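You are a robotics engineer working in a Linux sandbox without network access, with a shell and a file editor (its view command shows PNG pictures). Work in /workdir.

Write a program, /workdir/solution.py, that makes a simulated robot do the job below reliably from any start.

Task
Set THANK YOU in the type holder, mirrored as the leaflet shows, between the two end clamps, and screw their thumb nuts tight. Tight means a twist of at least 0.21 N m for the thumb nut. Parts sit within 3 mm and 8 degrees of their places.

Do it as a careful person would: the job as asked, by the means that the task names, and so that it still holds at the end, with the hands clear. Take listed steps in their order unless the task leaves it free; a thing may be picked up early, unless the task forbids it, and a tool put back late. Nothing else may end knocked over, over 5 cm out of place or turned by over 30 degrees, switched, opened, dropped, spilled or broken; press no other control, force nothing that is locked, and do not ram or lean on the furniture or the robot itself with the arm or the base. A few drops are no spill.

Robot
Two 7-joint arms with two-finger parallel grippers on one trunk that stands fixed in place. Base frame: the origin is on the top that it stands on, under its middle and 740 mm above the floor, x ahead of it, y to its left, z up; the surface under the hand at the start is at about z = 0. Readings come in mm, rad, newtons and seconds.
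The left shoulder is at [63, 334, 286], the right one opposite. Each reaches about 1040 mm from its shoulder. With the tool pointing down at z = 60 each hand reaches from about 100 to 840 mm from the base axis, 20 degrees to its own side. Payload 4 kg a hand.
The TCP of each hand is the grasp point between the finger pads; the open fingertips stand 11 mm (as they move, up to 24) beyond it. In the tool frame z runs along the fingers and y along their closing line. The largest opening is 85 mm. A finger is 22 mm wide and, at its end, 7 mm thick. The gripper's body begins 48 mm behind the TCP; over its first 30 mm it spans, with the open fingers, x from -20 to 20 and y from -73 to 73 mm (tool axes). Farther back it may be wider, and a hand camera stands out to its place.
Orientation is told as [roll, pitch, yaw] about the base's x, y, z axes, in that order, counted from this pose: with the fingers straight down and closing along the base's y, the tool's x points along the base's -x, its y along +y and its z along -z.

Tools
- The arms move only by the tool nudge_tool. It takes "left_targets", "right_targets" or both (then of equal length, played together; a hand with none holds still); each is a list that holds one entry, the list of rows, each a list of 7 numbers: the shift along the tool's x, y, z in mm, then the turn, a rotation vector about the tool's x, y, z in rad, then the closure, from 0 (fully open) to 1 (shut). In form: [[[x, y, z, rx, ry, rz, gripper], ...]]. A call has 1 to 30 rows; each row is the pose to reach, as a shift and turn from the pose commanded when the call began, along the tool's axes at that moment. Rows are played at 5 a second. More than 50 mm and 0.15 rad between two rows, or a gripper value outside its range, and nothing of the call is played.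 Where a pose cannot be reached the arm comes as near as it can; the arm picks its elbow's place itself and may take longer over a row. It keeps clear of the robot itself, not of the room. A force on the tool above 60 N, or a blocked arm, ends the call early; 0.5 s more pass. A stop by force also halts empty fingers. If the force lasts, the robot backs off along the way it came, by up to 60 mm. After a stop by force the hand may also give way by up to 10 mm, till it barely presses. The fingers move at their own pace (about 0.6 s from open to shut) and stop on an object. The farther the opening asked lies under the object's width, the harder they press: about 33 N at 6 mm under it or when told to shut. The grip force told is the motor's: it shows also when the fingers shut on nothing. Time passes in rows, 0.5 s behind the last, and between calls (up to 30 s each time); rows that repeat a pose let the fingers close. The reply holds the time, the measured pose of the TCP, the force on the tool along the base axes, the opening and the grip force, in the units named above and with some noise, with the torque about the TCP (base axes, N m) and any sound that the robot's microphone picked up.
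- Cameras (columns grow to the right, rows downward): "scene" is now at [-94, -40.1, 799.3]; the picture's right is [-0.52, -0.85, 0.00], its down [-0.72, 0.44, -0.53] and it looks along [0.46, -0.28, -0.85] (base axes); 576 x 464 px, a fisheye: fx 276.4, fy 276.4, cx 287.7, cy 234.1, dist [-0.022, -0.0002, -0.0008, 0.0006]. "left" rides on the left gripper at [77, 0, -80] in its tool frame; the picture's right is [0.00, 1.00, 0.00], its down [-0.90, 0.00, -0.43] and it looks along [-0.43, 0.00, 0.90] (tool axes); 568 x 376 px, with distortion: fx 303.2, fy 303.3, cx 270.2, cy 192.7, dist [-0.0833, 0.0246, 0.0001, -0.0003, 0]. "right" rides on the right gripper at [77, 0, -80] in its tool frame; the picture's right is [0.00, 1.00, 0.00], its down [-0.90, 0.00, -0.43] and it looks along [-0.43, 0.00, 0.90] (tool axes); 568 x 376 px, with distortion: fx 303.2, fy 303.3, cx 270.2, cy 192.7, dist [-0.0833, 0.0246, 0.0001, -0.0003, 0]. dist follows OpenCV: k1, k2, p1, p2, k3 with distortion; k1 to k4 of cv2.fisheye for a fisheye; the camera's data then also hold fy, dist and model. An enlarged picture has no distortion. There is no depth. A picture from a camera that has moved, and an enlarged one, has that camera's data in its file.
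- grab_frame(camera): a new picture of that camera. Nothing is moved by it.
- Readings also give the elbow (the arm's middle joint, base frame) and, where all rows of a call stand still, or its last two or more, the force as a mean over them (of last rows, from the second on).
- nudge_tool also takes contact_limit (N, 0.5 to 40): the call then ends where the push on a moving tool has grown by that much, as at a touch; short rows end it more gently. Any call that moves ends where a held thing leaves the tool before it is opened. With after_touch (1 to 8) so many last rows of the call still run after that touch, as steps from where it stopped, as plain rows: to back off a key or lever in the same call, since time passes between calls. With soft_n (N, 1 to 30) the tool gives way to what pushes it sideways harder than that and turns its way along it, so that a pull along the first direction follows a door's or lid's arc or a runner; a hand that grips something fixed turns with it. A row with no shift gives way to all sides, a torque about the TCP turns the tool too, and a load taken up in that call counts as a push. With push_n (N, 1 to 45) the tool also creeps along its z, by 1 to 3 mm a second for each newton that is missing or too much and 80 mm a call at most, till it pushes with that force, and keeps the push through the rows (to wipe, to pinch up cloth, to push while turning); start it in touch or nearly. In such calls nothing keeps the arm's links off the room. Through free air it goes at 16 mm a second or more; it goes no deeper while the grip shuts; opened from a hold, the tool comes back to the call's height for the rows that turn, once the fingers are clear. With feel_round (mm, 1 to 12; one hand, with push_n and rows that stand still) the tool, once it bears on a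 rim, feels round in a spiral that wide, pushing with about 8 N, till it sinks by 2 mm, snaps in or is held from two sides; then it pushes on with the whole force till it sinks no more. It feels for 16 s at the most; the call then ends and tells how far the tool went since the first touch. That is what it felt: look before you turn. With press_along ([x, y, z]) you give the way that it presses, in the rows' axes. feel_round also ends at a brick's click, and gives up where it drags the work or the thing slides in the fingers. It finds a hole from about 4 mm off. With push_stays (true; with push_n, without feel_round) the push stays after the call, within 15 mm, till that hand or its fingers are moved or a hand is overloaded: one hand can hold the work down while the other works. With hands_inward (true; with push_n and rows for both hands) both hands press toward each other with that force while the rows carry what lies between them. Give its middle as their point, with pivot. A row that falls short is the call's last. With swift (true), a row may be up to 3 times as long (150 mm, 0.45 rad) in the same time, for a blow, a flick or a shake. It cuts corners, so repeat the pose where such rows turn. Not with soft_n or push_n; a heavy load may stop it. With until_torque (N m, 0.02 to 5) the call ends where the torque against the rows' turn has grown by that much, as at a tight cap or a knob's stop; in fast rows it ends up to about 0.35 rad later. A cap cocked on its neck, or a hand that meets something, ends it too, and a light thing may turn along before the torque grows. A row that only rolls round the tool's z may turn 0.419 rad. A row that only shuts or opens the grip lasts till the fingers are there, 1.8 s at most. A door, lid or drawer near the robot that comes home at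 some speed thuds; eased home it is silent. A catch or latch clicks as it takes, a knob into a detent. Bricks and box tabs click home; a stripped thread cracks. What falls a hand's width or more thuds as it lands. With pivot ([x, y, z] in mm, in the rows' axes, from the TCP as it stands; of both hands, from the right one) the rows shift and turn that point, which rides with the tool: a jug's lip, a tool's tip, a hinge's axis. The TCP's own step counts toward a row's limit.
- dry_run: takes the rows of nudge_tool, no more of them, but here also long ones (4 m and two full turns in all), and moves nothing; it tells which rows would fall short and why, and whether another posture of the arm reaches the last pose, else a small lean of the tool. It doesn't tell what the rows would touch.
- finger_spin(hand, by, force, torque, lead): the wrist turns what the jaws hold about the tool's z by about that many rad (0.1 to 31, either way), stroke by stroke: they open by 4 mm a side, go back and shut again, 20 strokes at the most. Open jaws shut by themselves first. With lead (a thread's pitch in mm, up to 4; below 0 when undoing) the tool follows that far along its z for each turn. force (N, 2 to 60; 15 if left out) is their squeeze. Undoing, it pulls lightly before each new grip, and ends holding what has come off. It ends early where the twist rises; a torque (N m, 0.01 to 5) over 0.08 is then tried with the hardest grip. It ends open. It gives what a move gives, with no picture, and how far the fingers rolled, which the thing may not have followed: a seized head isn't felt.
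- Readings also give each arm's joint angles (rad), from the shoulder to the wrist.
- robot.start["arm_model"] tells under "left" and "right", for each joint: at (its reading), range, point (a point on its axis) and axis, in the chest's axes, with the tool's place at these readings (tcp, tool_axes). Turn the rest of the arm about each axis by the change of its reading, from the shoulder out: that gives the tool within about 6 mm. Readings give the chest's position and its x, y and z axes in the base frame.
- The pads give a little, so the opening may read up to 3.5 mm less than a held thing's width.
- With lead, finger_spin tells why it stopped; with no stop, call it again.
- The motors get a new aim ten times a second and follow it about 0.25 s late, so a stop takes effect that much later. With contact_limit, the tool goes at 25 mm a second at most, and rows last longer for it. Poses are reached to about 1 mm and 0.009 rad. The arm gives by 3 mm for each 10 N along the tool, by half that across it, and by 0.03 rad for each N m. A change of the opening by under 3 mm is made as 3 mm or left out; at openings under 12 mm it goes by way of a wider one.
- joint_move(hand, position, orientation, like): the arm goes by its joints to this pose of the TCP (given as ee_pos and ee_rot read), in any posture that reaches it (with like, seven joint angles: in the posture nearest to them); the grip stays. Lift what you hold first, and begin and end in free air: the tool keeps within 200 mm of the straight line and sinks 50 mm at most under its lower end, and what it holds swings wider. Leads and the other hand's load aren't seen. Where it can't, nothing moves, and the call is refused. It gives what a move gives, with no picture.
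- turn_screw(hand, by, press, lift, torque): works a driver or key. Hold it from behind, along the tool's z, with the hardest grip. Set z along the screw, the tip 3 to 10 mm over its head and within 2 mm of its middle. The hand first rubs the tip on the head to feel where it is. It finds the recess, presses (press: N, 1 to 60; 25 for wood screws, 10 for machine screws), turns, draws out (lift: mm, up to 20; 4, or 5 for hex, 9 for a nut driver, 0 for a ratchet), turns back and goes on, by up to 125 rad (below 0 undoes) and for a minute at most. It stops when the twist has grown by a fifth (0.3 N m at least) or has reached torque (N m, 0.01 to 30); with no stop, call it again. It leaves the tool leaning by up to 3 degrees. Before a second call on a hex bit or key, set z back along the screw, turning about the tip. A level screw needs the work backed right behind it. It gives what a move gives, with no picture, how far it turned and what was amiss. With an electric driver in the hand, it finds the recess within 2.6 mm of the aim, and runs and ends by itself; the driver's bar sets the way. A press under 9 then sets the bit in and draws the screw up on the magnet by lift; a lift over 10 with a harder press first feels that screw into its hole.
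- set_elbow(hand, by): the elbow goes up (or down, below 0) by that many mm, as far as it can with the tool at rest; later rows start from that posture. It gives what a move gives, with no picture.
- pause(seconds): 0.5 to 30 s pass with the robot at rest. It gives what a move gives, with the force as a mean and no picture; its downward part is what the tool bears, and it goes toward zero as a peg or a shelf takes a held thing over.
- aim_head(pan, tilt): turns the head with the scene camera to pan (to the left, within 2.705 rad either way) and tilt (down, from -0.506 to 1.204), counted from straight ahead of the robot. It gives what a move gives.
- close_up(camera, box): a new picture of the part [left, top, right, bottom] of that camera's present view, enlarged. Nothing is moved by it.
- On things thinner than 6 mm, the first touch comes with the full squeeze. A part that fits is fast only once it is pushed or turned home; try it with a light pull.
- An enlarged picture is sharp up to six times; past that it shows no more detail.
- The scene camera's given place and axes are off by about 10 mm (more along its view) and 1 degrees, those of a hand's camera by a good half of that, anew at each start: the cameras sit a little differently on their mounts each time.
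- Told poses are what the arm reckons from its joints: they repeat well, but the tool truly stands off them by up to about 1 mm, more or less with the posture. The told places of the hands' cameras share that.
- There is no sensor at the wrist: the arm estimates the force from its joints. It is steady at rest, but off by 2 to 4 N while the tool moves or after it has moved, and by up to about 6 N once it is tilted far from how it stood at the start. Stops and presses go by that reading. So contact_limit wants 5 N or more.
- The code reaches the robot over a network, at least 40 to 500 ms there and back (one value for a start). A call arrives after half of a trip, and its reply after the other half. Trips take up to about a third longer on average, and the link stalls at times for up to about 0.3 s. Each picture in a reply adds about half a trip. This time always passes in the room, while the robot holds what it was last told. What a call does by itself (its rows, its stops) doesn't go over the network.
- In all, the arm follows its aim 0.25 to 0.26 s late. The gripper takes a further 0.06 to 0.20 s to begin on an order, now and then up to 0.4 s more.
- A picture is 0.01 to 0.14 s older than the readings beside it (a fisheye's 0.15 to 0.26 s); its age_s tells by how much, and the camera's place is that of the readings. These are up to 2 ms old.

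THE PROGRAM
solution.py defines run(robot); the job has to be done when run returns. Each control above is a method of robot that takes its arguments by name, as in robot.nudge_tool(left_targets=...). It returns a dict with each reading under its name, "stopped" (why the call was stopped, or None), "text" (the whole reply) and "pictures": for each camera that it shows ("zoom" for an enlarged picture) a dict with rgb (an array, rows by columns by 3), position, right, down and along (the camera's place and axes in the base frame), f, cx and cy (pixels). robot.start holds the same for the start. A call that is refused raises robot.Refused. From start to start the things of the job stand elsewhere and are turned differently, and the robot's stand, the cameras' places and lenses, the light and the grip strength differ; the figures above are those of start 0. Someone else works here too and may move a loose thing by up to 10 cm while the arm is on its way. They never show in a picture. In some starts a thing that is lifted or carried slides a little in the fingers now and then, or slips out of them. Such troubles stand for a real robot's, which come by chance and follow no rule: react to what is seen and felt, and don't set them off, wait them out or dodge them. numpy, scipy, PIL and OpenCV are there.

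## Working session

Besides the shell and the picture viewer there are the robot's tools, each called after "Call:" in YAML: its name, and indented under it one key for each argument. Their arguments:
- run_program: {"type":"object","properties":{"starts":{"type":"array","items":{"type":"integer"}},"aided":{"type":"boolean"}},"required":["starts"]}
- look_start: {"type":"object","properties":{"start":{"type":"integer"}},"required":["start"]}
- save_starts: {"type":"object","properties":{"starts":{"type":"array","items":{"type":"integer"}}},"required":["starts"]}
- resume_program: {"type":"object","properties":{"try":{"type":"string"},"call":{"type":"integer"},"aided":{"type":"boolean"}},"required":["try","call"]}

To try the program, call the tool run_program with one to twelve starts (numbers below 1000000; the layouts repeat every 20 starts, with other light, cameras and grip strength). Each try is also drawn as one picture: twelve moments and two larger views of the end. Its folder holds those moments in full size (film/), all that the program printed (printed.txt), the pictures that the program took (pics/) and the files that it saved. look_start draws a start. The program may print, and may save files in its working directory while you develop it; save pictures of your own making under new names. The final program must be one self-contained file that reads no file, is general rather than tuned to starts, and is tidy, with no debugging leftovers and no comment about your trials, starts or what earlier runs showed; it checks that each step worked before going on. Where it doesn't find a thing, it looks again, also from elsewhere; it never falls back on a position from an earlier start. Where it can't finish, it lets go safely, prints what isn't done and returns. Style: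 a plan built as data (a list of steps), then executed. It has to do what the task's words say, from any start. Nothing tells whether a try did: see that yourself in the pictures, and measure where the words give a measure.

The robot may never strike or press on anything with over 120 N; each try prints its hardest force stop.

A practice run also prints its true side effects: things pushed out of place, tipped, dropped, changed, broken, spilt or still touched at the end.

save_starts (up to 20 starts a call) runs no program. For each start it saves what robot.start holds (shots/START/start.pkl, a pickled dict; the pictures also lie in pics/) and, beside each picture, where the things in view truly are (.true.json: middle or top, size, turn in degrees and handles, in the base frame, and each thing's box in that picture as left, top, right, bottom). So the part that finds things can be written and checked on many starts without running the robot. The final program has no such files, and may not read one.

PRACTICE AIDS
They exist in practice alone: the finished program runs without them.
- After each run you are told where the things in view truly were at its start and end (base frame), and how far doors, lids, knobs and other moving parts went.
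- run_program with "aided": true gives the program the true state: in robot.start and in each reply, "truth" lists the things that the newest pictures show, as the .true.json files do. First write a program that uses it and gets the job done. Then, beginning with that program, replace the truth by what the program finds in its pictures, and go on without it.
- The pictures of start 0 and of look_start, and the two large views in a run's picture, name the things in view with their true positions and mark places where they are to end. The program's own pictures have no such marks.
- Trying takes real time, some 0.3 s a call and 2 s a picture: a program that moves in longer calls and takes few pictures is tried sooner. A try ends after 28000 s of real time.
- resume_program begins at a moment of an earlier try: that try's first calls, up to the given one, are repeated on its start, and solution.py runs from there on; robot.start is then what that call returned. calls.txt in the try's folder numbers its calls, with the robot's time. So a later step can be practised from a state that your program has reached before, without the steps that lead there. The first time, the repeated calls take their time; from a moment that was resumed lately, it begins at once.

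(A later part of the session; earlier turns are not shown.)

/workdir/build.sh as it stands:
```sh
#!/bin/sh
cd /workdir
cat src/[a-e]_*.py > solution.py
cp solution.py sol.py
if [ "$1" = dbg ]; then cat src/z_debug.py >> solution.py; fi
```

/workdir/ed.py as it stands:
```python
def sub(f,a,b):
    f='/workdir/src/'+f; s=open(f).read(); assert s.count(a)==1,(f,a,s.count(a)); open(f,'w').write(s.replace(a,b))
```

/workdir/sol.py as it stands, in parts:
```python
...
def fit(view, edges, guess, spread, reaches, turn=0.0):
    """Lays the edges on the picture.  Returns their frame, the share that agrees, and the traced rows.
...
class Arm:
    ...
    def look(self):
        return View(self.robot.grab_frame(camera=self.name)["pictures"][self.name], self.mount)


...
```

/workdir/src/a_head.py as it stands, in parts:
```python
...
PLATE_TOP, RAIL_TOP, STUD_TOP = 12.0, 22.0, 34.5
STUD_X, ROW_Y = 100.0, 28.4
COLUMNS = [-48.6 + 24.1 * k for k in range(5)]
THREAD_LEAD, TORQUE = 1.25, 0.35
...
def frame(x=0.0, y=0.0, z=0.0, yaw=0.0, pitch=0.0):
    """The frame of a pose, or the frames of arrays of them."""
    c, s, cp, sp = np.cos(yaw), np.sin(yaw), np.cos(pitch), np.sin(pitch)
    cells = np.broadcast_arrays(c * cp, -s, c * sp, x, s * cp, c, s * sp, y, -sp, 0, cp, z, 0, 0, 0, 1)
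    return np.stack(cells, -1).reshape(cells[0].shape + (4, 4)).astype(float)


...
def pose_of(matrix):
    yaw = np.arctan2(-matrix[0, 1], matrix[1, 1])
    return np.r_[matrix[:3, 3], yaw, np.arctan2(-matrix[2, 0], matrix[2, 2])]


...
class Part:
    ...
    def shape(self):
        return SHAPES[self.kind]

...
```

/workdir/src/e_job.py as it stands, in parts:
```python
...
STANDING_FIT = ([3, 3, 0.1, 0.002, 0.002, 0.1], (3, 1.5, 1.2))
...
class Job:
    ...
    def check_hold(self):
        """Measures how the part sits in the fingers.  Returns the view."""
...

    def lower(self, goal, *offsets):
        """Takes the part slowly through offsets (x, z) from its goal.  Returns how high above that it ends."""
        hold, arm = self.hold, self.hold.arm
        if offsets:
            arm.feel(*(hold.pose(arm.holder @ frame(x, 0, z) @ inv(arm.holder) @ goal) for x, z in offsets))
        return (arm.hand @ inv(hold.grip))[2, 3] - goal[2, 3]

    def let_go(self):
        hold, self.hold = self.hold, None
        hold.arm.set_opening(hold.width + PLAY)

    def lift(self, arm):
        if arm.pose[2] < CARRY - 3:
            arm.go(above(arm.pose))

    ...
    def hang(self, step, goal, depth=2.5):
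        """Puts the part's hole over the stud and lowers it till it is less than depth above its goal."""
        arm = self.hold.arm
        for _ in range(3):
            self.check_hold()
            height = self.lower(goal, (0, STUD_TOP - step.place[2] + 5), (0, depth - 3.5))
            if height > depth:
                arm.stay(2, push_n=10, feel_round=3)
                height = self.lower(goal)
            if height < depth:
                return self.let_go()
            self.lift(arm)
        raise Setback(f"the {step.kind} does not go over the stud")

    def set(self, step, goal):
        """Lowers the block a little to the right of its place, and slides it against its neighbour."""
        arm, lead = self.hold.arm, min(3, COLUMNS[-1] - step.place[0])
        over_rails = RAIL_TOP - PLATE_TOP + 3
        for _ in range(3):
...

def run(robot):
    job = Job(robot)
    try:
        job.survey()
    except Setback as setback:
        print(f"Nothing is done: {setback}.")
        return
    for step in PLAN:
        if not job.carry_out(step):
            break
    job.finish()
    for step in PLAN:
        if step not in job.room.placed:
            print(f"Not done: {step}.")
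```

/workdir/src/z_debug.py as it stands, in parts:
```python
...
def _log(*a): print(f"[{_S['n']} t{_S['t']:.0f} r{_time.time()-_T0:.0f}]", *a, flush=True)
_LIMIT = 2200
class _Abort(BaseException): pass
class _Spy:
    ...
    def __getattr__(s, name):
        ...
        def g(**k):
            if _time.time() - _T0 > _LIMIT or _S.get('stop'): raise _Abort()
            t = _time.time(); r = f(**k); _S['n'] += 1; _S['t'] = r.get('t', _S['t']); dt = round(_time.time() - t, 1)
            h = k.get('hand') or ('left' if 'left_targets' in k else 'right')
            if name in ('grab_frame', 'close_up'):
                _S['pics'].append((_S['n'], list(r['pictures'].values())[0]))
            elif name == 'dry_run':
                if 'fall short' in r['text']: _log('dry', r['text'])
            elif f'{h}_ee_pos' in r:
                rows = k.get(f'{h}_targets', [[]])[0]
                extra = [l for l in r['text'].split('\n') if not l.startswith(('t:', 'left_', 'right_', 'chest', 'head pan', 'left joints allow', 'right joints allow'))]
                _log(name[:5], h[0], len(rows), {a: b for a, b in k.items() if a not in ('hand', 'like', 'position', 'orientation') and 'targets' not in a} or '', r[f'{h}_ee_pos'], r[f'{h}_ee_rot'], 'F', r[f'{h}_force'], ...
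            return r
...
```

```bash
cd /workdir && for s in 1 3; do echo == $s; grep -E "Setback|SEARCH|RELOC|dry |Done|stopped|NONE" runs/016_start$s/printed.txt | cut -c1-200; done; grep -E "fit share|lower" runs/016_start1/printed.txt | sed -n '14,200p' | cut -c1-150
```

```text
== 1
Done: hang the clamp at x -100, y 0.
Done: hang the clamp at x 100, y 0.
Done: set the K at x -49, y 28.
Done: set the N at x -24, y 28.
Done: set the A at x -0, y 28.
Done: set the H at x 24, y 28.
Done: set the T at x 48, y 28.
Done: set the heart at x -49, y -28.
Done: set the U at x -24, y -28.
Done: set the O at x -0, y -28.
Done: set the Y at x 24, y -28.
Done: set the heart at x 48, y -28.
[278 t633 r1617] finge l 0 {'by': 31, 'lead': 1.25, 'torque': 0.35} [324.4, -50.2, 52.6] [-0.007, 0.014, -0.12] F [1.3, -1.9, -3.0] w 42.9 q [ 0.48  0.85 -0.76  1.76  0.74  0.85  1.67] 121.0 ['fingers
Done: screw the nut at x -100, y 0.
[296 t829 r2146] finge r 0 {'by': 31, 'lead': 1.25, 'torque': 0.35} [323.9, -250.0, 47.6] [0.006, 0.014, 1.701] F [-0.9, 0.3, 0.1] w 42.9 q [ 0.63  0.5   0.43  2.4  -0.59  0.34 -1.12] 98.3 ['fingers r
Done: screw the nut at x 100, y 0.
== 3
Done: hang the clamp at x -100, y 0.
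[77 t128 r329] SEARCH clamp
Done: hang the clamp at x 100, y 0.
Done: set the K at x -49, y 28.
Setback: the fingers met something on the way down to the N.
Done: set the N at x -24, y 28.
Done: set the A at x -0, y 28.
[160 t272 r708] plan set the H at x 24, y 28: left RELOC pick [268.51 459.97  38.72   1.73   0.2 ] put [315.61 555.35  38.77   1.25   0.2 ] cpu 0.5
Done: set the H at x 24, y 28.
Done: set the T at x 48, y 28.
[204 t341 r879] plan set the heart at x -49, y -28: left RELOC pick [338.25 463.92  36.74   2.83   0.  ] put [314.86  10.88  36.9    2.82   0.  ] cpu 1.2
Done: set the heart at x -49, y -28.
Done: set the U at x -24, y -28.
[251 t422 r1053] SEARCH O
[265 t448 r1138] plan set the O at x -0, y -28: left RELOC pick [166.52 425.28  38.9    3.3   -0.6 ] put [207.57 313.4   39.03   3.34  -0.6 ] cpu 0.4
Done: set the O at x -0, y -28.
Done: set the Y at x 24, y -28.
Done: set the heart at x 48, y -28.
[345 t756 r1884] finge l 0 {'by': 31, 'lead': 1.25, 'torque': 0.35} [324.1, 349.5, 50.8] [0.002, -0.016, 1.986] F [1.5, 0.0, -1.2] w 43.2 q [-0.3   0.48 -0.31  2.41  0.53  0.31  0.67] 102.1 ['fingers 
Done: screw the nut at x -100, y 0.
[57 t74 r193] fit share 1.00 n 152 d [-3.38  5.11 -6.05 -0.08  0.53 -0.89] at [ 328.28 -147.77   -6.04   -1.59] cpu 0.0
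[62 t108 r273] fit share 0.93 n 120 d [ 1.95 -0.3  -0.12 -0.    0.04 -3.31] at [292.2  276.23   0.55   1.98] cpu 0.1
[68 t120 r302] fit share 1.00 n 120 d [ 0.15 -0.98 -1.01  0.13 -0.18  0.04] at [325.03 -49.39  64.07   1.58] cpu 0.0
[69 t124 r318] lower ((0, 27.5), (0, -1.0)) -> -0.4 part [-0.01 -0.57 -0.4   0.16 -0.21  0.32] cpu 0.0
[72 t126 r328] fit share 0.86 n 120 d [ 0.29 -0.34 -0.04  0.02  0.08  0.31] at [324.95 -49.39  12.12   1.58] cpu 0.0
[75 t130 r341] fit share 0.88 n 110 d [-2.68 -1.43 -0.05 -0.09 -0.12 -2.41] at [ 289.15 -502.53   -0.63   -1.3 ] cpu 0.0
[81 t140 r376] fit share 0.69 n 86 d [-0.91  0.32  0.04 -0.05 -0.26 -0.03] at [ 323.82 -248.69   65.01   -1.57] cpu 0.0
[82 t144 r392] lower ((0, 27.5), (0, -1.0)) -> -0.6 part [ 0.38 -0.32 -0.64 -0.2  -0.3   0.13] cpu 0.0
[85 t147 r401] fit share 0.65 n 95 d [ 0.42  0.02 -0.03 -0.04 -0.04  0.12] at [ 324.51 -250.1    11.81   -1.57] cpu 0.1
[93 t160 r434] fit share 0.93 n 127 d [1.03 0.48 0.02 0.   0.03 2.64] at [ 169.06 -256.97   -0.22    2.24] cpu 0.0
[101 t174 r457] fit share 0.91 n 125 d [ 0.35 -0.51  0.2   0.09  0.48 -0.32] at [ 351.29 -103.27   55.69   -1.57] cpu 0.0
[102 t177 r466] lower ((3, 35), (3, 13.0)) -> 12.5 part [ 2.62  0.21 12.51  0.06 -0.06  0.06] cpu 0.0
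[103 t179 r470] lower ((3, 13.0), (3, -0.5)) -> -0.3 part [ 3.31 -0.1  -0.29  0.05 -0.01  0.06] cpu 0.0
[104 t180 r473] lower ((-0.7, -0.5),) -> -0.3 part [-0.36 -0.2  -0.29  0.06 -0.06  0.06] cpu 0.0
[107 t182 r480] fit share 0.87 n 132 d [-0.41  0.09 -0.02  0.   -0.05  0.31] at [ 351.69 -102.2    12.07   -1.57] cpu 0.0
[110 t185 r490] fit share 0.95 n 152 d [-0.85  0.01  0.02  0.   -0.08  3.94] at [403.21  21.67   0.32   0.85] cpu 0.0
[116 t194 r521] fit share 0.79 n 130 d [-0.37  0.17  1.35 -0.33 -0.13 -0.55] at [ 351.73 -126.92   55.25    1.56] cpu 0.0
[117 t197 r529] lower ((3, 35), (3, 13.0)) -> 12.8 part [-3.04 -0.37 12.8  -0.29 -0.04  0.18] cpu 0.0
[118 t199 r535] lower ((3, 13.0), (3, -0.5)) -> 0.9 part [-3.83  0.2   0.9  -0.18  0.07  0.18] cpu 0.0
[119 t200 r538] lower ((-0.7, -0.5),) -> 1.0 part [-1.37 -0.1   1.   -0.18  0.13  0.18] cpu 0.0
[122 t203 r546] fit share 0.89 n 148 d [-1.31 -0.05  0.02 -0.    0.07  0.41] at [ 351.62 -128.02   12.08    1.58] cpu 0.0
[128 t210 r566] fit share 0.96 n 117 d [1.94 0.03 0.02 0.   0.05 1.63] at [ 230.17 -298.51   -0.25    2.86] cpu 0.0
[134 t221 r592] fit share 0.81 n 101 d [ 0.17 -0.48  0.71  0.04  0.53 -0.23] at [ 351.69 -150.29   56.01   -1.58] cpu 0.0
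[135 t224 r599] lower ((3, 35), (3, 13.0)) -> 12.7 part [ 3.58  0.15 12.7   0.13 -0.24 -0.25] cpu 0.0
[136 t226 r603] lower ((3, 13.0), (3, -0.5)) -> 0.1 part [ 3.3  -0.13  0.1   0.01 -0.24 -0.25] cpu 0.0
[137 t227 r606] lower ((-0.7, -0.5),) -> -0.1 part [-0.38 -0.13 -0.11  0.01  0.05  0.1 ] cpu 0.0
[140 t229 r612] fit share 0.89 n 114 d [-0.89  0.38  0.01  0.    0.02  0.18] at [ 351.93 -149.92   12.02   -1.57] cpu 0.0
[146 t240 r624] fit share 1.00 n 138 d [ 0.28  0.69 -0.01  0.01  0.15 -4.29] at [413.18 125.44   0.46  -0.08] cpu 0.0
[152 t251 r643] fit share 0.86 n 125 d [-1.51  0.79 -0.03  0.    0.14  0.14] at [ 350.96 -176.92   54.46    1.57] cpu 0.0
[153 t254 r651] lower ((3, 35), (3, 13.0)) -> 12.7 part [-2.8   0.37 12.69  0.26  0.11 -0.09] cpu 0.0
[154 t256 r658] lower ((3, 13.0), (3, -0.5)) -> 0.5 part [-3.32  0.27  0.49  0.26  0.11 -0.09] cpu 0.0
[155 t257 r662] lower ((-0.7, -0.5),) -> 0.4 part [ 0.4   0.37  0.39  0.26  0.23 -0.03] cpu 0.0
[158 t259 r669] fit share 0.93 n 137 d [ 1.12 -0.36  0.05 -0.    0.02 -0.02] at [ 351.89 -173.79   12.03    1.57] cpu 0.1
[161 t264 r682] fit share 0.96 n 98 d [-1.61  0.12 -0.    0.   -0.02  2.04] at [ 558.28 -510.59   -0.46   -0.75] cpu 0.0
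[169 t279 r731] fit share 0.97 n 95 d [-0.97  0.87  1.21  0.13 -0.42  0.29] at [ 353.27 -197.39   55.9    -1.57] cpu 0.0
[170 t282 r738] lower ((3, 35), (3, 13.0)) -> 12.3 part [ 2.9   0.46 12.28  0.1   0.01 -0.29] cpu 0.0
[171 t284 r744] lower ((0.0, 13.0), (0.0, -0.5)) -> -0.0 part [-0.22  0.45 -0.03  0.1  -0.11 -0.18] cpu 0.0
[174 t286 r750] fit share 0.83 n 98 d [-0.51  0.44 -0.02  0.    0.1  -0.32] at [ 353.37 -196.99   11.92   -1.58] cpu 0.0
[177 t289 r755] fit share 0.98 n 60 d [ 0.87  0.87  0.    0.   -0.    5.  ] at [238.8   41.76   0.27   1.66] cpu 0.0
[185 t303 r777] fit share 0.98 n 60 d [-0.51  0.22  0.13  0.08  0.25 -0.44] at [ 296.67 -100.48   54.82   -1.58] cpu 0.0
[186 t306 r786] lower ((3, 35), (3, 13.0)) -> 12.8 part [ 3.06 -0.73 12.76 -0.06 -0.24  0.1 ] cpu 0.0
[187 t307 r792] lower ((3, 13.0), (3, -0.5)) -> 0.1 part [ 3.21 -0.16  0.06  0.05 -0.12  0.1 ] cpu 0.0
[188 t308 r794] lower ((-0.7, -0.5),) -> 0.1 part [ 0.28 -0.04  0.05 -0.06 -0.24 -0.02] cpu 0.0
[191 t310 r800] fit share 0.80 n 60 d [-1.    0.42 -0.    0.   -0.03  0.12] at [ 296.6  -100.06   12.06   -1.57] cpu 0.0
[198 t322 r829] fit share 1.00 n 116 d [1.06 0.2  0.03 0.01 0.05 0.03] at [ 220.87 -239.01   -0.15    1.57] cpu 0.0
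[207 t340 r879] fit share 0.83 n 107 d [ 1.    0.23 -0.08  0.13  0.42 -0.31] at [ 294.8  -128.13   55.71   -1.58] cpu 0.0
[208 t342 r888] lower ((3, 35), (3, 13.0)) -> 12.7 part [ 3.28 -0.13 12.7   0.1  -0.07 -0.27] cpu 0.0
[209 t344 r893] lower ((3, 13.0), (3, -0.5)) -> -0.4 part [ 3.6   0.06 -0.4   0.1  -0.07 -0.27] cpu 0.0
[210 t345 r896] lower ((-0.7, -0.5),) -> -0.4 part [-1.3  -0.04 -0.41  0.1  -0.07 -0.16] cpu 0.0
[213 t347 r902] fit share 0.88 n 109 d [-1.23 -0.14 -0.02 -0.    0.03  0.02] at [ 294.63 -125.42   12.01   -1.57] cpu 0.0
[216 t351 r909] fit share 1.00 n 106 d [-0.78  0.29 -0.01 -0.   -0.1   2.24] at [145.93 -52.84   0.04   0.2 ] cpu 0.0
[222 t362 r923] fit share 0.95 n 101 d [ 0.27  0.64 -0.01  0.03 -0.4  -0.02] at [ 294.09 -150.44   54.39    1.57] cpu 0.0
[223 t364 r931] lower ((3, 35), (3, 13.0)) -> 12.7 part [-2.63 -0.15 12.7   0.18 -0.19  0.25] cpu 0.0
[224 t366 r936] lower ((3, 13.0), (3, -0.5)) -> 0.1 part [-3.52  0.16  0.1   0.18 -0.08  0.14] cpu 0.0
[225 t367 r939] lower ((-0.7, -0.5),) -> 0.1 part [ 0.18  0.26  0.1   0.18 -0.08  0.14] cpu 0.0
[228 t369 r945] fit share 0.94 n 104 d [ 0.09 -0.06 -0.05  0.01 -0.01 -0.24] at [ 294.81 -150.67   11.93    1.57] cpu 0.0
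[231 t373 r957] fit share 1.00 n 97 d [ 0.84 -0.44  0.03 -0.    0.09  2.14] at [ 371.37 -352.85   -0.27    1.61] cpu 0.0
[242 t394 r1011] fit share 0.91 n 89 d [-1.41  0.25  0.67  0.07  0.62 -0.03] at [ 296.25 -172.09   55.17   -1.57] cpu 0.0
[243 t397 r1020] lower ((3, 35), (3, 13.0)) -> 12.8 part [ 2.59  0.44 12.81 -0.07  0.07  0.22] cpu 0.0
[244 t398 r1025] lower ((3, 13.0), (3, -0.5)) -> 0.3 part [3.01 0.01 0.31 0.05 0.07 0.22] cpu 0.0
[245 t399 r1028] lower ((-0.7, -0.5),) -> 0.3 part [-0.32  0.21  0.3   0.05 -0.05  0.22] cpu 0.0
[248 t401 r1034] fit share 0.87 n 94 d [-0.29  0.05 -0.01  0.   -0.05  0.22] at [ 296.18 -173.08   11.94   -1.57] cpu 0.0
[251 t405 r1043] fit share 0.98 n 60 d [-1.13  0.66  0.   -0.    0.   -4.64] at [510.46 296.46   0.78   1.02] cpu 0.0
[259 t422 r1076] fit share 0.97 n 59 d [ 1.97 -0.35 -0.22  0.    0.48  0.28] at [ 293.01 -201.1    54.17   -1.57] cpu 0.0
[260 t425 r1084] lower ((3, 35), (3, 13.0)) -> 12.5 part [ 2.33 -0.98 12.48 -0.03 -0.12 -0.34] cpu 0.0
[261 t426 r1089] lower ((0.0, 13.0), (0.0, -0.5)) -> 1.9 part [-0.03 -0.59  1.88 -0.03 -0.01 -0.34] cpu 0.0
[264 t429 r1098] fit share 0.95 n 60 d [-1.66 -0.24 -0.02  0.    0.11 -0.2 ] at [ 294.47 -197.3    11.9    -1.58] cpu 0.0
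[267 t433 r1109] fit share 0.99 n 72 d [-2.04 -0.45 -0.01  0.   -0.02 -0.  ] at [441.03 214.27   0.61  -1.57] cpu 0.0
[273 t443 r1140] fit share 0.99 n 72 d [-0.33 -1.13  0.15 -0.02  0.3   0.  ] at [322.24 -51.72  64.24  -0.31] cpu 0.0
[274 t446 r1150] lower ((0, 17.5), (0, 6.5)) -> 8.0 part [-0.09 -0.09  7.99 -0.06  0.13  0.03] cpu 0.0
[280 t634 r1624] fit share 0.86 n 72 d [ 0.11  0.08  0.01 -0.    0.02 -1.44] at [323.36 -51.15  22.16  -0.34] cpu 0.1
[283 t637 r1635] fit share 0.94 n 72 d [ 0.44 -1.75 -0.    0.    0.   -0.  ] at [ 400.57 -522.15   -0.55   -1.57] cpu 0.0
[291 t651 r1681] fit share 1.00 n 72 d [-0.1   0.75  0.22 -0.65  0.51 -0.01] at [ 324.42 -249.41   64.51   -0.63] cpu 0.0
[292 t654 r1691] lower ((0, 17.5), (0, 6.5)) -> 7.1 part [-0.25 -0.52  7.07 -0.34  0.48 -0.08] cpu 0.0
[298 t830 r2149] fit share 0.79 n 72 d [-0.11  0.14 -0.01 -0.   -0.01 -0.  ] at [ 324.48 -249.52   21.84   -0.63] cpu 0.0
```

View /workdir/runs/016_start1/film.png

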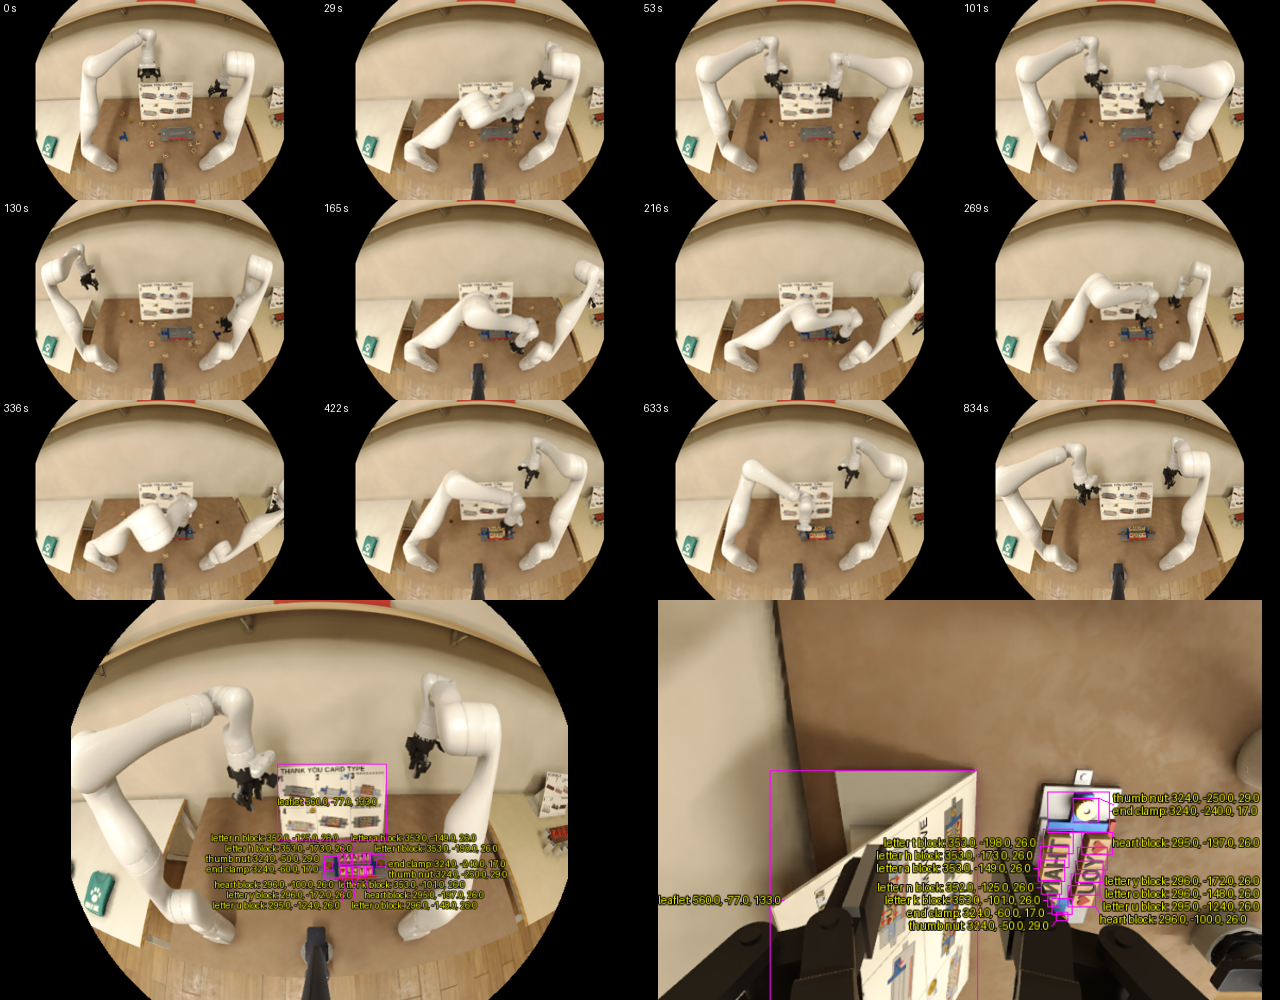

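```bash
cd /workdir && grep -n "" runs/016_start3/printed.txt | sed -n '/Done: set the K/,/Done: set the N/p' | cut -c1-250; grep -n "" runs/016_start3/printed.txt | sed -n '/Done: set the A/,/Done: set the H/p' | cut -c1-220;  grep -n "" runs/016_start3/printed.txt | sed -n '/Done: set the U/,/Done: set the O/p' | cut -c1-220
```

```text
125:Done: set the K at x -49, y 28.
126:[119 t202 r553] plan set the N at x -24, y 28: right final pick [165.91 342.68  36.46   2.51   0.  ] put [351.97 274.38  48.85   1.57   0.  ] cpu 0.1
127:[121 t207 r564] nudge l 13  [-42.9, 778.0, 331.1] [0.004, 0.0, -2.304] F [-1.0, 0.1, -1.4] w 36.4 q [-1.46  0.38  0.52  1.35 -0.19  1.47  1.13] 8.8 
128:[123 t210 r571] nudge r 7  [166.7, 342.9, 91.0] [-0.003, 0.0, 2.515] F [0.5, -0.7, -1.3] w 42.1 q [ 1.5   1.1   0.28  0.72 -0.26  1.34 -1.94] 4.2 
129:[124 t210 r573] notice N[169, 345, -45] | A H N O T U Y heart nut nut unseen 101 cpu 0.7
130:[124 t210 r573] fit share 0.92 n 154 d [-0.48 -0.07 -0.   -0.    0.11  4.65] at [168.85 345.45  -0.23  -0.71] cpu 0.1
131:[125 t216 r584] nudge r 15 {'contact_limit': 14} [169.3, 345.8, 39.1] [-0.002, 0.004, 2.433] F [-0.1, -2.2, 0.8] w 42.1 q [ 1.36  1.18 -0.16  0.73  0.16  1.25 -2.18] 10.8 ['right hand out of reach, approached as far as the arm can: row 15 (row 15
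132:Setback: the fingers met something on the way down to the N.
133:[126 t217 r586] nudge r 2  [169.4, 345.9, 92.7] [-0.002, 0.002, 2.433] F [-0.1, -0.8, -1.0] w 42.1 q [ 1.36  1.12 -0.16  0.67  0.15  1.35 -2.17] 1.8 
134:[126 t217 r586] plan set the N at x -24, y 28: right final pick [168.85 345.45  36.58   2.44  -0.  ] put [351.97 274.38  48.85   1.57   0.  ] cpu 0.1
135:[128 t218 r589] nudge r 1  [168.5, 346.0, 92.2] [-0.002, 0.002, 2.433] F [0.1, -0.5, 0.0] w 42.1 q [ 1.36  1.12 -0.16  0.67  0.15  1.35 -2.18] 1.8 
136:[129 t218 r592] notice N[169, 345, -45] | A H N O T U Y heart nut nut unseen 100 cpu 0.8
137:[129 t218 r592] fit share 0.90 n 152 d [-0.56 -0.1   0.01 -0.01  0.12  4.44] at [168.77 345.49  -0.22  -0.71] cpu 0.0
138:[130 t224 r600] nudge r 15 {'contact_limit': 14} [169.0, 345.2, 36.4] [0.005, -0.003, 2.433] F [-0.9, 0.2, 1.0] w 42.1 q [ 1.36  1.18 -0.15  0.73  0.15  1.24 -2.17] 7.6 
139:[131 t225 r603] nudge r 1  [169.0, 345.3, 36.9] [0.005, -0.003, 2.433] F [-0.8, 0.4, 1.3] w 32.0 q [ 1.36  1.18 -0.15  0.73  0.15  1.24 -2.17] 2.8 
140:[132 t226 r606] nudge r 2  [168.8, 344.5, 92.2] [0.005, -0.003, 2.435] F [0.2, 0.2, -1.0] w 32.0 q [ 1.36  1.12 -0.15  0.67  0.14  1.35 -2.17] 2.7 
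141:[134 t229 r611] nudge r 7  [351.3, 274.7, 91.2] [0.002, -0.002, 1.574] F [-0.8, -0.8, -1.4] w 32.0 q [ 1.11  1.07 -0.02  0.78  0.02  1.29 -2.69] 3.9 
142:[135 t229 r612] fit share 0.86 n 143 d [ 1.52 -0.37  0.32 -0.18 -0.29 -0.24] at [350.86 273.26  54.71  -1.57] cpu 0.0
143:[136 t232 r615] nudge r 9 {'contact_limit': 14} [352.3, 272.8, 60.7] [0.002, -0.009, 1.574] F [-0.1, -1.1, -0.3] w 32.0 q [ 1.11  1.09 -0.02  0.83  0.02  1.21 -2.69] 3.3 
144:[136 t232 r615] lower ((3, 35), (3, 13.0)) -> 12.2 part [ 2.77 -0.14 12.16 -0.39  0.22  0.03] cpu 0.0
145:[137 t234 r618] nudge r 5 {'contact_limit': 14} [352.6, 273.4, 48.7] [0.002, -0.009, 1.574] F [0.2, -1.0, 1.9] w 32.0 q [ 1.11  1.11 -0.02  0.84  0.01  1.19 -2.69] 2.7 
146:[137 t234 r618] lower ((3, 13.0), (3, -0.5)) -> 0.2 part [ 2.17  0.15  0.16 -0.39  0.22  0.03] cpu 0.0
147:[138 t235 r619] nudge r 1 {'contact_limit': 14} [352.6, 275.9, 48.9] [0.002, -0.003, 1.574] F [0.0, -4.6, 2.8] w 32.0 q [ 1.11  1.12 -0.02  0.82  0.01  1.2  -2.69] 1.2 
148:[138 t235 r619] lower ((-0.7, -0.5),) -> 0.4 part [-0.11  0.14  0.36 -0.38 -0.12  0.03] cpu 0.0
149:[139 t236 r620] nudge r 1  [352.3, 276.3, 47.9] [0.002, -0.003, 1.574] F [-0.6, -1.9, 0.3] w 42.1 q [ 1.11  1.12 -0.02  0.81  0.01  1.21 -2.69] 1.1 
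150:[140 t237 r621] nudge r 1  [351.9, 276.7, 92.8] [0.0, -0.005, 1.574] F [-0.7, -0.8, -1.2] w 42.1 q [ 1.11  1.07 -0.01  0.78  0.01  1.29 -2.69] 0.8 
151:[141 t237 r622] fit share 0.93 n 153 d [-0.4  -0.07  0.03 -0.   -0.01 -0.27] at [351.96 274.79  12.08  -1.58] cpu 0.0
152:Done: set the N at x -24, y 28.
173:Done: set the A at x -0, y 28.
174:[160 t272 r708] plan set the H at x 24, y 28: left RELOC pick [268.51 459.97  38.72   1.73   0.2 ] put [315.61 555.35  38.77   1.25   0.2 ] cpu 0.5
175:[162 t276 r716] nudge l 6  [268.3, 471.0, 92.2] [0.002, 0.199, 1.73] F [2.6, 1.0, -3.2] w 33.8 q [-1.35  0.47 -0.71  2.32  0.24  0.57  1.88] 5.6 
176:[163 t276 r718] notice heart[338, 463, 162] H[273, 457, 9] O[153, 419, -81] | H O T U Y heart heart nut nut unseen 92 cpu 0.7
177:[163 t276 r718] fit share 0.93 n 124 d [-0.78  0.71 -0.02 -0.   -0.01 -1.31] at [272.45 457.39  -0.21   0.14] cpu 0.0
178:[164 t280 r728] nudge l 15 {'contact_limit': 14} [272.8, 462.5, 38.1] [0.002, 0.202, 1.703] F [1.8, 0.4, -1.5] w 33.5 q [-1.16  0.61 -0.54  2.38  0.37  0.36  1.77] 9.7 
179:[165 t282 r732] nudge l 1  [272.8, 462.6, 38.3] [0.002, 0.201, 1.703] F [1.7, 0.5, -1.1] w 24.1 q [-1.16  0.61 -0.54  2.37  0.37  0.36  1.77] 3.6 
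180:[166 t283 r736] nudge l 2  [270.1, 473.0, 91.7] [0.002, 0.202, 1.703] F [2.1, -0.4, -1.8] w 24.1 q [-1.35  0.48 -0.72  2.31  0.26  0.58  1.89] 4.5 
181:[168 t285 r741] nudge l 4  [318.5, 566.0, 91.5] [0.0, 0.202, 1.251] F [1.6, -0.8, -1.6] w 24.1 q [-1.33  0.69 -0.76  1.94  0.44  0.9   2.23] 4.1 
182:[169 t287 r746] set_e l 0 {'by': 300} [318.8, 565.7, 91.8] [0.003, 0.199, 1.251] F [2.2, 1.3, -1.3] w 24.1 q [-1.04  0.57 -0.31  1.95  0.1   0.83  2.57] 4.4 ['left hand out of reach, approached as far as the arm can:
183:[170 t287 r748] notice heart[337, 463, 162] nut[444, 540, -90] | O T U Y heart heart nut nut unseen 85 cpu 0.6
184:[171 t292 r757] nudge l 15 {'contact_limit': 14} [316.0, 555.9, 38.4] [0.004, 0.199, 1.25] F [2.9, 1.8, -0.6] w 24.1 q [-1.    0.67 -0.29  2.02  0.14  0.66  2.53] 8.7 
185:[171 t292 r757] lower ((0, 25), (0, -1)) -> -0.4 part [-0.03  0.67 -0.37  0.05  0.34  0.04] cpu 0.0
186:[172 t293 r758] nudge l 1  [315.9, 556.0, 37.1] [0.004, 0.199, 1.25] F [2.6, 1.8, -1.4] w 33.8 q [-1.    0.68 -0.29  2.02  0.14  0.65  2.53] 1.6 
187:[173 t294 r759] nudge l 2  [319.0, 565.6, 92.4] [0.002, 0.198, 1.25] F [2.9, 0.2, -3.3] w 33.8 q [-1.05  0.57 -0.33  1.95  0.11  0.83  2.56] 1.3 
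188:[173 t294 r760] plan set the H at x 24, y 28: left final pick [314.13 550.88  36.65   2.82   0.  ] put [352.95 227.24  48.87   1.57   0.  ] cpu 0.1
189:[175 t297 r763] nudge l 12  [314.3, 550.6, 92.0] [0.0, 0.002, 2.823] F [0.3, -0.4, -0.8] w 42.1 q [-0.57  0.42  0.19  2.18 -0.15  0.55  1.19] 3.1 
190:[176 t297 r766] notice heart[338, 464, 162] H[317, 551, -18] | H T U Y heart heart nut nut unseen 85 cpu 0.8
191:[176 t297 r766] fit share 0.99 n 137 d [-2.1  -0.31 -0.02  0.   -0.04 -0.25] at [315.11 551.22  -0.17  -0.32] cpu 0.0
192:[177 t302 r769] nudge l 15 {'contact_limit': 14} [315.3, 551.3, 37.0] [0.0, 0.0, 2.819] F [1.4, 1.1, -0.7] w 42.1 q [-0.62  0.57  0.13  2.21 -0.19  0.37  1.23] 3.2 
193:[178 t304 r770] nudge l 1  [315.1, 551.1, 36.9] [0.0, 0.0, 2.827] F [1.2, 1.5, 0.2] w 32.0 q [-0.62  0.57  0.13  2.21 -0.2   0.37  1.23] 1.0 
194:[179 t305 r771] nudge l 2  [315.3, 551.9, 92.8] [0.0, 0.0, 2.827] F [2.4, -1.1, -2.7] w 32.0 q [-0.58  0.42  0.18  2.17 -0.14  0.56  1.18] 1.3 
195:[181 t308 r779] nudge l 9  [351.8, 227.1, 91.3] [-0.003, 0.001, 1.574] F [0.6, 0.1, -1.6] w 32.0 q [ 0.21  0.39 -0.15  2.25  0.12  0.5   1.11] 7.5 
196:[182 t308 r781] fit share 0.86 n 121 d [-1.23  0.81  0.28  0.07 -0.45 -0.38] at [352.72 228.3   54.77  -1.57] cpu 0.0
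197:[183 t310 r790] nudge l 9 {'contact_limit': 14} [351.6, 222.5, 61.5] [0.0, -0.005, 1.574] F [0.6, 0.2, -0.8] w 32.0 q [ 0.26  0.47 -0.12  2.27  0.15  0.4   1.06] 8.6 
198:[183 t310 r790] lower ((3, 35), (3, 13.0)) -> 12.9 part [ 3.31 -0.59 12.91 -0.04 -0.14 -0.28] cpu 0.0
199:[184 t312 r794] nudge l 5 {'contact_limit': 14} [351.7, 222.9, 48.8] [-0.002, -0.003, 1.574] F [0.1, 0.6, 2.2] w 32.0 q [ 0.27  0.51 -0.11  2.29  0.16  0.35  1.05] 4.5 
200:[184 t312 r794] lower ((3, 13.0), (3, -0.5)) -> 0.2 part [ 2.98 -0.44  0.21  0.08 -0.25 -0.28] cpu 0.0
201:[185 t313 r796] nudge l 1 {'contact_limit': 14} [352.6, 225.6, 48.8] [-0.002, -0.003, 1.574] F [0.8, -0.8, 1.9] w 32.0 q [ 0.26  0.51 -0.11  2.29  0.17  0.35  1.06] 2.2 
202:[185 t313 r796] lower ((-0.7, -0.5),) -> 0.2 part [ 0.28  0.46  0.21  0.08 -0.25 -0.28] cpu 0.0
203:[186 t314 r800] nudge l 1  [351.9, 227.0, 47.8] [0.0, -0.012, 1.583] F [0.1, 0.4, -2.9] w 42.1 q [ 0.27  0.52 -0.1   2.29  0.17  0.35  1.04] 4.0 
204:[187 t315 r803] nudge l 1  [351.3, 225.8, 92.0] [-0.001, -0.01, 1.583] F [1.7, 0.0, -2.6] w 42.1 q [ 0.23  0.39 -0.15  2.25  0.14  0.52  1.07] 2.2 
205:[188 t315 r804] fit share 0.99 n 137 d [-0.81  0.14  0.04 -0.    0.05  0.36] at [353.15 228.03  12.1   -1.56] cpu 0.1
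206:Done: set the H at x 24, y 28.
278:Done: set the U at x -24, y -28.
279:[251 t422 r1053] SEARCH O
280:[258 t422 r1072] notice  | Y heart nut nut unseen 84 cpu 1.9
281:[258 t422 r1074] notice nut[444, 538, -90] | Y heart nut nut unseen 84 cpu 2.3
282:[258 t422 r1076] notice Y[443, 265, -27] | Y heart nut nut unseen 84 cpu 2.0
283:[258 t422 r1079] notice Y[444, 265, -18] nut[443, 537, -90] | Y heart nut nut unseen 83 cpu 2.7
284:[258 t422 r1080] notice  | Y heart nut nut unseen 83 cpu 1.2
285:[258 t422 r1081] notice nut[421, -122, -90] | Y heart nut nut unseen 83 cpu 1.4
286:[260 t438 r1108] nudge l 4  [583.3, 605.3, 329.9] [0.0, -0.002, -2.093] F [0.8, -1.8, -1.5] w 42.1 q [-0.26  0.76  0.68  0.74 -0.46  1.75 -0.35] 3.0 
287:[261 t440 r1110] set_e l 0 {'by': 300} [583.5, 605.5, 330.1] [0.005, 0.0, -2.095] F [1.6, 0.8, -2.7] w 42.1 q [-0.29  0.75  0.58  0.74 -0.39  1.73 -0.38] 2.6 ['left hand out of reach, approached as far as the arm can
288:[262 t440 r1116] notice heart[402, 699, 0] nut[449, 543, -90] Y[446, 272, -27] | Y heart nut nut unseen 62 cpu 4.2
289:[264 t448 r1133] nudge l 12  [176.6, 809.9, 329.5] [0.002, 0.0, -2.616] F [1.2, -1.2, -1.7] w 42.1 q [-1.04  0.46  0.5   1.22 -0.22  1.51  0.99] 6.4 
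290:[265 t448 r1138] notice O[153, 423, -81] | O Y heart nut nut unseen 44 cpu 2.0
291:[265 t448 r1138] plan set the O at x -0, y -28: left RELOC pick [166.52 425.28  38.9    3.3   -0.6 ] put [207.57 313.4   39.03   3.34  -0.6 ] cpu 0.4
292:[267 t454 r1149] nudge r 10  [411.1, -34.5, 330.3] [-0.002, 0.004, -2.068] F [1.0, -0.1, -1.6] w 42.1 q [ 0.52  0.37 -0.27  1.34  0.09  1.44  0.29] 5.2 
293:[269 t457 r1155] nudge l 11  [201.4, 430.9, 91.3] [-0.009, -0.597, -2.981] F [1.1, 1.7, 0.9] w 33.5 q [-0.17  0.57  0.3   2.22  0.02  0.94  0.29] 5.6 
294:[270 t457 r1159] notice O[155, 420, -81] | O Y heart nut nut unseen 43 cpu 1.3
295:[270 t457 r1159] fit share 0.98 n 92 d [ 0.15 -3.37 -0.02 -0.03  0.    1.33] at [151.57 419.47  -0.42  -1.39] cpu 0.0
296:[271 t463 r1168] nudge l 17 {'contact_limit': 14} [164.7, 422.0, 38.8] [0.005, -0.604, -2.96] F [3.1, -0.3, -0.2] w 33.5 q [-0.21  0.72  0.29  2.34 -0.03  0.69  0.34] 9.0 
297:[272 t464 r1171] nudge l 1  [164.9, 422.0, 39.1] [-0.005, -0.604, -2.955] F [2.1, -0.1, 0.7] w 24.1 q [-0.2   0.72  0.29  2.35 -0.03  0.69  0.33] 3.5 
298:[273 t466 r1177] nudge l 2  [199.8, 428.7, 91.0] [-0.005, -0.604, -2.955] F [0.8, 0.0, -0.8] w 24.1 q [-0.16  0.58  0.32  2.22 -0.    0.95  0.3 ] 5.3 
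299:[275 t468 r1183] nudge l 3  [242.4, 320.9, 92.1] [0.002, -0.597, -2.937] F [0.9, 1.4, 1.0] w 24.1 q [ 0.07  0.58  0.2   2.17 -0.18  1.01  0.07] 5.9 
300:[276 t468 r1187] notice  | Y heart nut nut unseen 43 cpu 1.9
301:[277 t475 r1196] nudge l 19 {'contact_limit': 14} [207.0, 314.2, 38.8] [0.002, -0.6, -2.938] F [2.1, 0.4, 4.8] w 24.1 q [ 0.05  0.71  0.16  2.29 -0.24  0.76  0.12] 9.4 
302:[277 t475 r1196] lower ((0, 25), (0, -1)) -> -0.2 part [-0.82 -0.46 -0.2  -0.1  -0.05  0.19] cpu 0.0
303:[278 t476 r1198] nudge l 1  [206.9, 313.8, 37.9] [0.002, -0.6, -2.946] F [1.3, 0.8, 2.1] w 33.8 q [ 0.06  0.71  0.16  2.29 -0.23  0.76  0.12] 2.3 
304:[279 t478 r1200] nudge l 2  [243.2, 320.3, 91.3] [0.002, -0.6, -2.946] F [1.1, 0.5, 0.6] w 33.8 q [ 0.07  0.59  0.19  2.16 -0.17  1.01  0.07] 1.7 
305:[279 t478 r1200] plan set the O at x -0, y -28: right final pick [194.46 310.72  36.53   4.91  -0.  ] put [295.13 250.37  48.76   4.71  -0.  ] cpu 0.1
306:[281 t483 r1205] nudge l 15  [18.9, 675.0, 314.4] [0.002, -0.033, -1.318] F [1.3, 0.1, -2.7] w 33.8 q [-0.9   0.16  0.94  1.72 -0.13  1.36  0.04] 3.7 
307:[282 t484 r1206] set_e l 0 {'by': 300} [18.9, 675.0, 314.4] [0.0, -0.033, -1.32] F [1.3, 0.1, -2.6] w 33.8 q [-0.9   0.16  0.94  1.72 -0.13  1.36  0.04] 0.8 ['left hand out of reach, approached as far as the arm can:
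308:[284 t485 r1207] nudge l 1  [-22.1, 680.5, 329.6] [0.0, -0.003, -1.213] F [1.3, -1.1, -0.7] w 33.8 q [-0.98  0.17  0.98  1.67 -0.14  1.38  0.05] 0.9 
309:[286 t488 r1212] nudge r 12  [193.8, 310.4, 91.7] [0.007, -0.009, -1.368] F [0.3, -0.9, -1.1] w 42.1 q [ 1.24  1.05 -0.36  0.87  0.33  1.26  0.25] 4.9 
310:[287 t488 r1215] notice O[193, 312, -81] | O Y heart nut nut unseen 43 cpu 0.9
311:[287 t488 r1215] fit share 1.00 n 106 d [ 0.39 -0.36 -0.05  0.    0.04  2.64] at [192.39 311.68  -0.24  -1.37] cpu 0.0
312:[288 t494 r1226] nudge r 15 {'contact_limit': 14} [192.3, 312.1, 36.8] [0.002, -0.002, -1.369] F [0.7, -2.2, 0.9] w 42.1 q [ 1.24  1.12 -0.35  0.92  0.34  1.15  0.23] 10.8 
313:[289 t495 r1231] nudge r 1  [192.2, 312.1, 36.8] [0.002, -0.002, -1.369] F [0.5, -2.2, 1.1] w 32.0 q [ 1.24  1.11 -0.35  0.92  0.34  1.15  0.23] 5.5 
314:[290 t497 r1235] nudge r 2  [191.8, 311.3, 91.7] [0.002, -0.002, -1.369] F [-1.1, -1.9, -0.1] w 32.0 q [ 1.24  1.05 -0.36  0.88  0.33  1.26  0.25] 4.2 
315:[292 t499 r1243] nudge r 3  [294.3, 250.4, 91.2] [-0.001, 0.003, -1.571] F [0.8, -0.4, 0.6] w 32.0 q [ 1.04  0.97 -0.33  1.05  0.29  1.16  0.22] 7.1 
316:[293 t499 r1246] fit share 0.92 n 99 d [ 1.31 -0.56 -0.94 -0.16 -0.01  0.46] at [293.7  249.2   53.45  -1.56] cpu 0.0
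317:[294 t502 r1256] nudge r 8 {'contact_limit': 14} [296.3, 248.0, 62.8] [-0.002, 0.003, -1.579] F [0.1, -1.7, -0.8] w 32.0 q [ 1.04  1.   -0.32  1.09  0.29  1.09  0.21] 10.5 
318:[294 t502 r1256] lower ((3, 35), (3, 13.0)) -> 13.1 part [ 3.56  0.5  13.09 -0.36  0.16  0.08] cpu 0.0
319:[295 t504 r1263] nudge r 5 {'contact_limit': 14} [295.6, 248.9, 49.0] [-0.002, 0.003, -1.579] F [0.3, -0.4, 0.2] w 32.0 q [ 1.04  1.02 -0.31  1.1   0.3   1.07  0.2 ] 6.6 
320:[295 t504 r1263] lower ((3, 13.0), (3, -0.5)) -> -0.7 part [ 2.66 -0.23 -0.71 -0.36  0.16  0.08] cpu 0.0
321:[296 t505 r1266] nudge r 1 {'contact_limit': 14} [295.7, 251.8, 49.0] [-0.002, 0.003, -1.579] F [1.0, -2.8, 0.0] w 32.0 q [ 1.05  1.03 -0.31  1.08  0.3   1.07  0.2 ] 3.2 
322:[296 t505 r1266] lower ((-0.7, -0.5),) -> -0.7 part [-0.24 -0.13 -0.71 -0.36  0.16  0.08] cpu 0.0
323:[297 t506 r1268] nudge r 1  [295.8, 251.8, 49.1] [-0.002, 0.003, -1.579] F [1.0, -2.8, -0.1] w 42.1 q [ 1.05  1.03 -0.31  1.08  0.3   1.07  0.2 ] 2.6 
324:[298 t507 r1270] nudge r 1  [295.1, 252.1, 91.4] [-0.004, 0.005, -1.579] F [0.9, -1.1, 0.6] w 42.1 q [ 1.04  0.97 -0.32  1.05  0.28  1.16  0.21] 1.5 
325:[299 t507 r1272] fit share 0.87 n 97 d [-1.11  0.02 -0.05  0.    0.06  0.24] at [295.2  251.48  11.9   -1.57] cpu 0.0
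326:Done: set the O at x -0, y -28.
```

View /workdir/runs/016_start3/film.png

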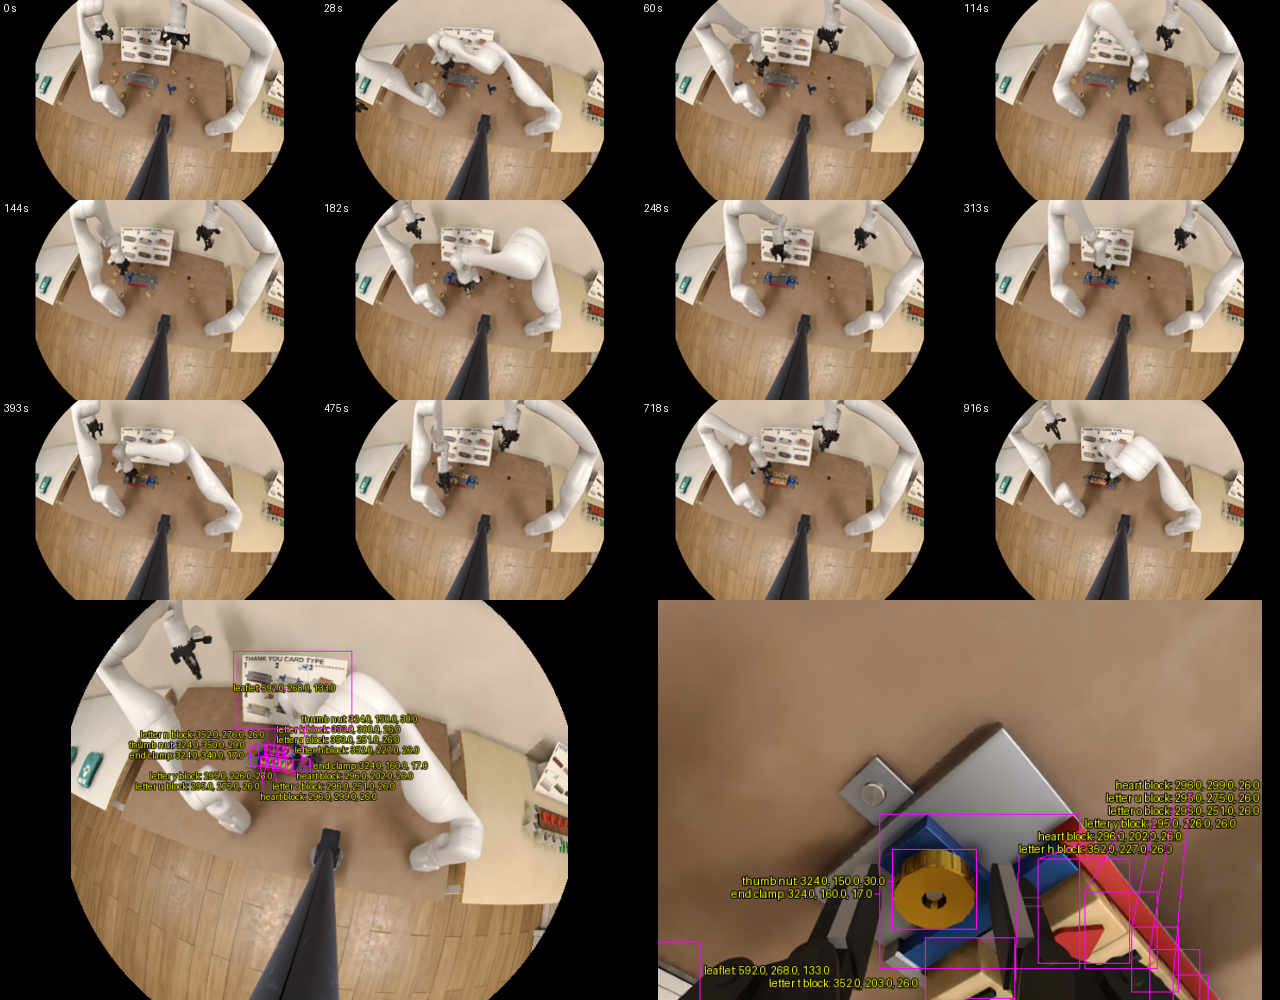

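```bash
cd /workdir && export OMP_NUM_THREADS=1 && python3 - <<'E'
from ed import sub
sub('a_head.py','COLUMNS = [-48.6 + 24.1 * k for k in range(5)]','COLUMNS = [-48.7 + 24.2 * k for k in range(5)]')
sub('e_job.py','''    def lower(self, goal, *offsets):''','''    def check_stand(self, level):
        """Measures the hold more closely, now that the part is known to stand at that level."""
        hold, arm = self.hold, self.hold.arm
        view, place = arm.look(), arm.hand @ inv(hold.grip)
        ray = Part(hold.part.kind, place).top - view.eye
        guess = frame(*place[:3, 3] + ray * (level - place[2, 3]) / ray[2], pose_of(place)[3])
        place, share, _ = fit(view, hold.part.shape.edges, guess, *STANDING_FIT)
        if share > 0.5:
            hold.grip = inv(place) @ arm.hand

    def lower(self, goal, *offsets):''')
sub('e_job.py','''        for _ in range(3):
            self.check_hold()
            height = self.lower(goal, (3, 35), (3, over_rails))
            if height < over_rails + 2:
                height = self.lower(goal, (lead, over_rails), (lead, -0.5))
            if height < 3:
                if lead:
                    self.lower(goal, (-0.7, -0.5))
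                return self.let_go()
            self.lift(arm)
''','''        self.check_hold()
        for _ in range(4):
            height = self.lower(goal, (3, 35), (3, over_rails), (lead, over_rails), (lead, -2.5))
            if height < 5:
                self.check_stand(PLATE_TOP)
                self.lower(goal, (0, 0))
                return self.let_go()
            if height < over_rails + 2:
                self.check_stand(RAIL_TOP)
                self.lift(arm)
            else:
                self.lift(arm)
                self.check_hold()
''')
sub('z_debug.py',"_time.time() - _T0 > _LIMIT or","_S['t'] > _LIMIT or")
sub('z_debug.py',"_LIMIT = 2200","_LIMIT = 1000; _NOSPIN = True")
sub('z_debug.py','''def run(robot):''','''if _NOSPIN:
    _verify = Job.verify
    Arm.spin = lambda arm: True
    Job.verify = lambda job, arm, step, goal: _verify(job, arm, step, goal @ frame(z=7.5 * (step.kind == 'nut')))
def run(robot):''')
E
./build.sh dbg
```

```text
(no output)
```

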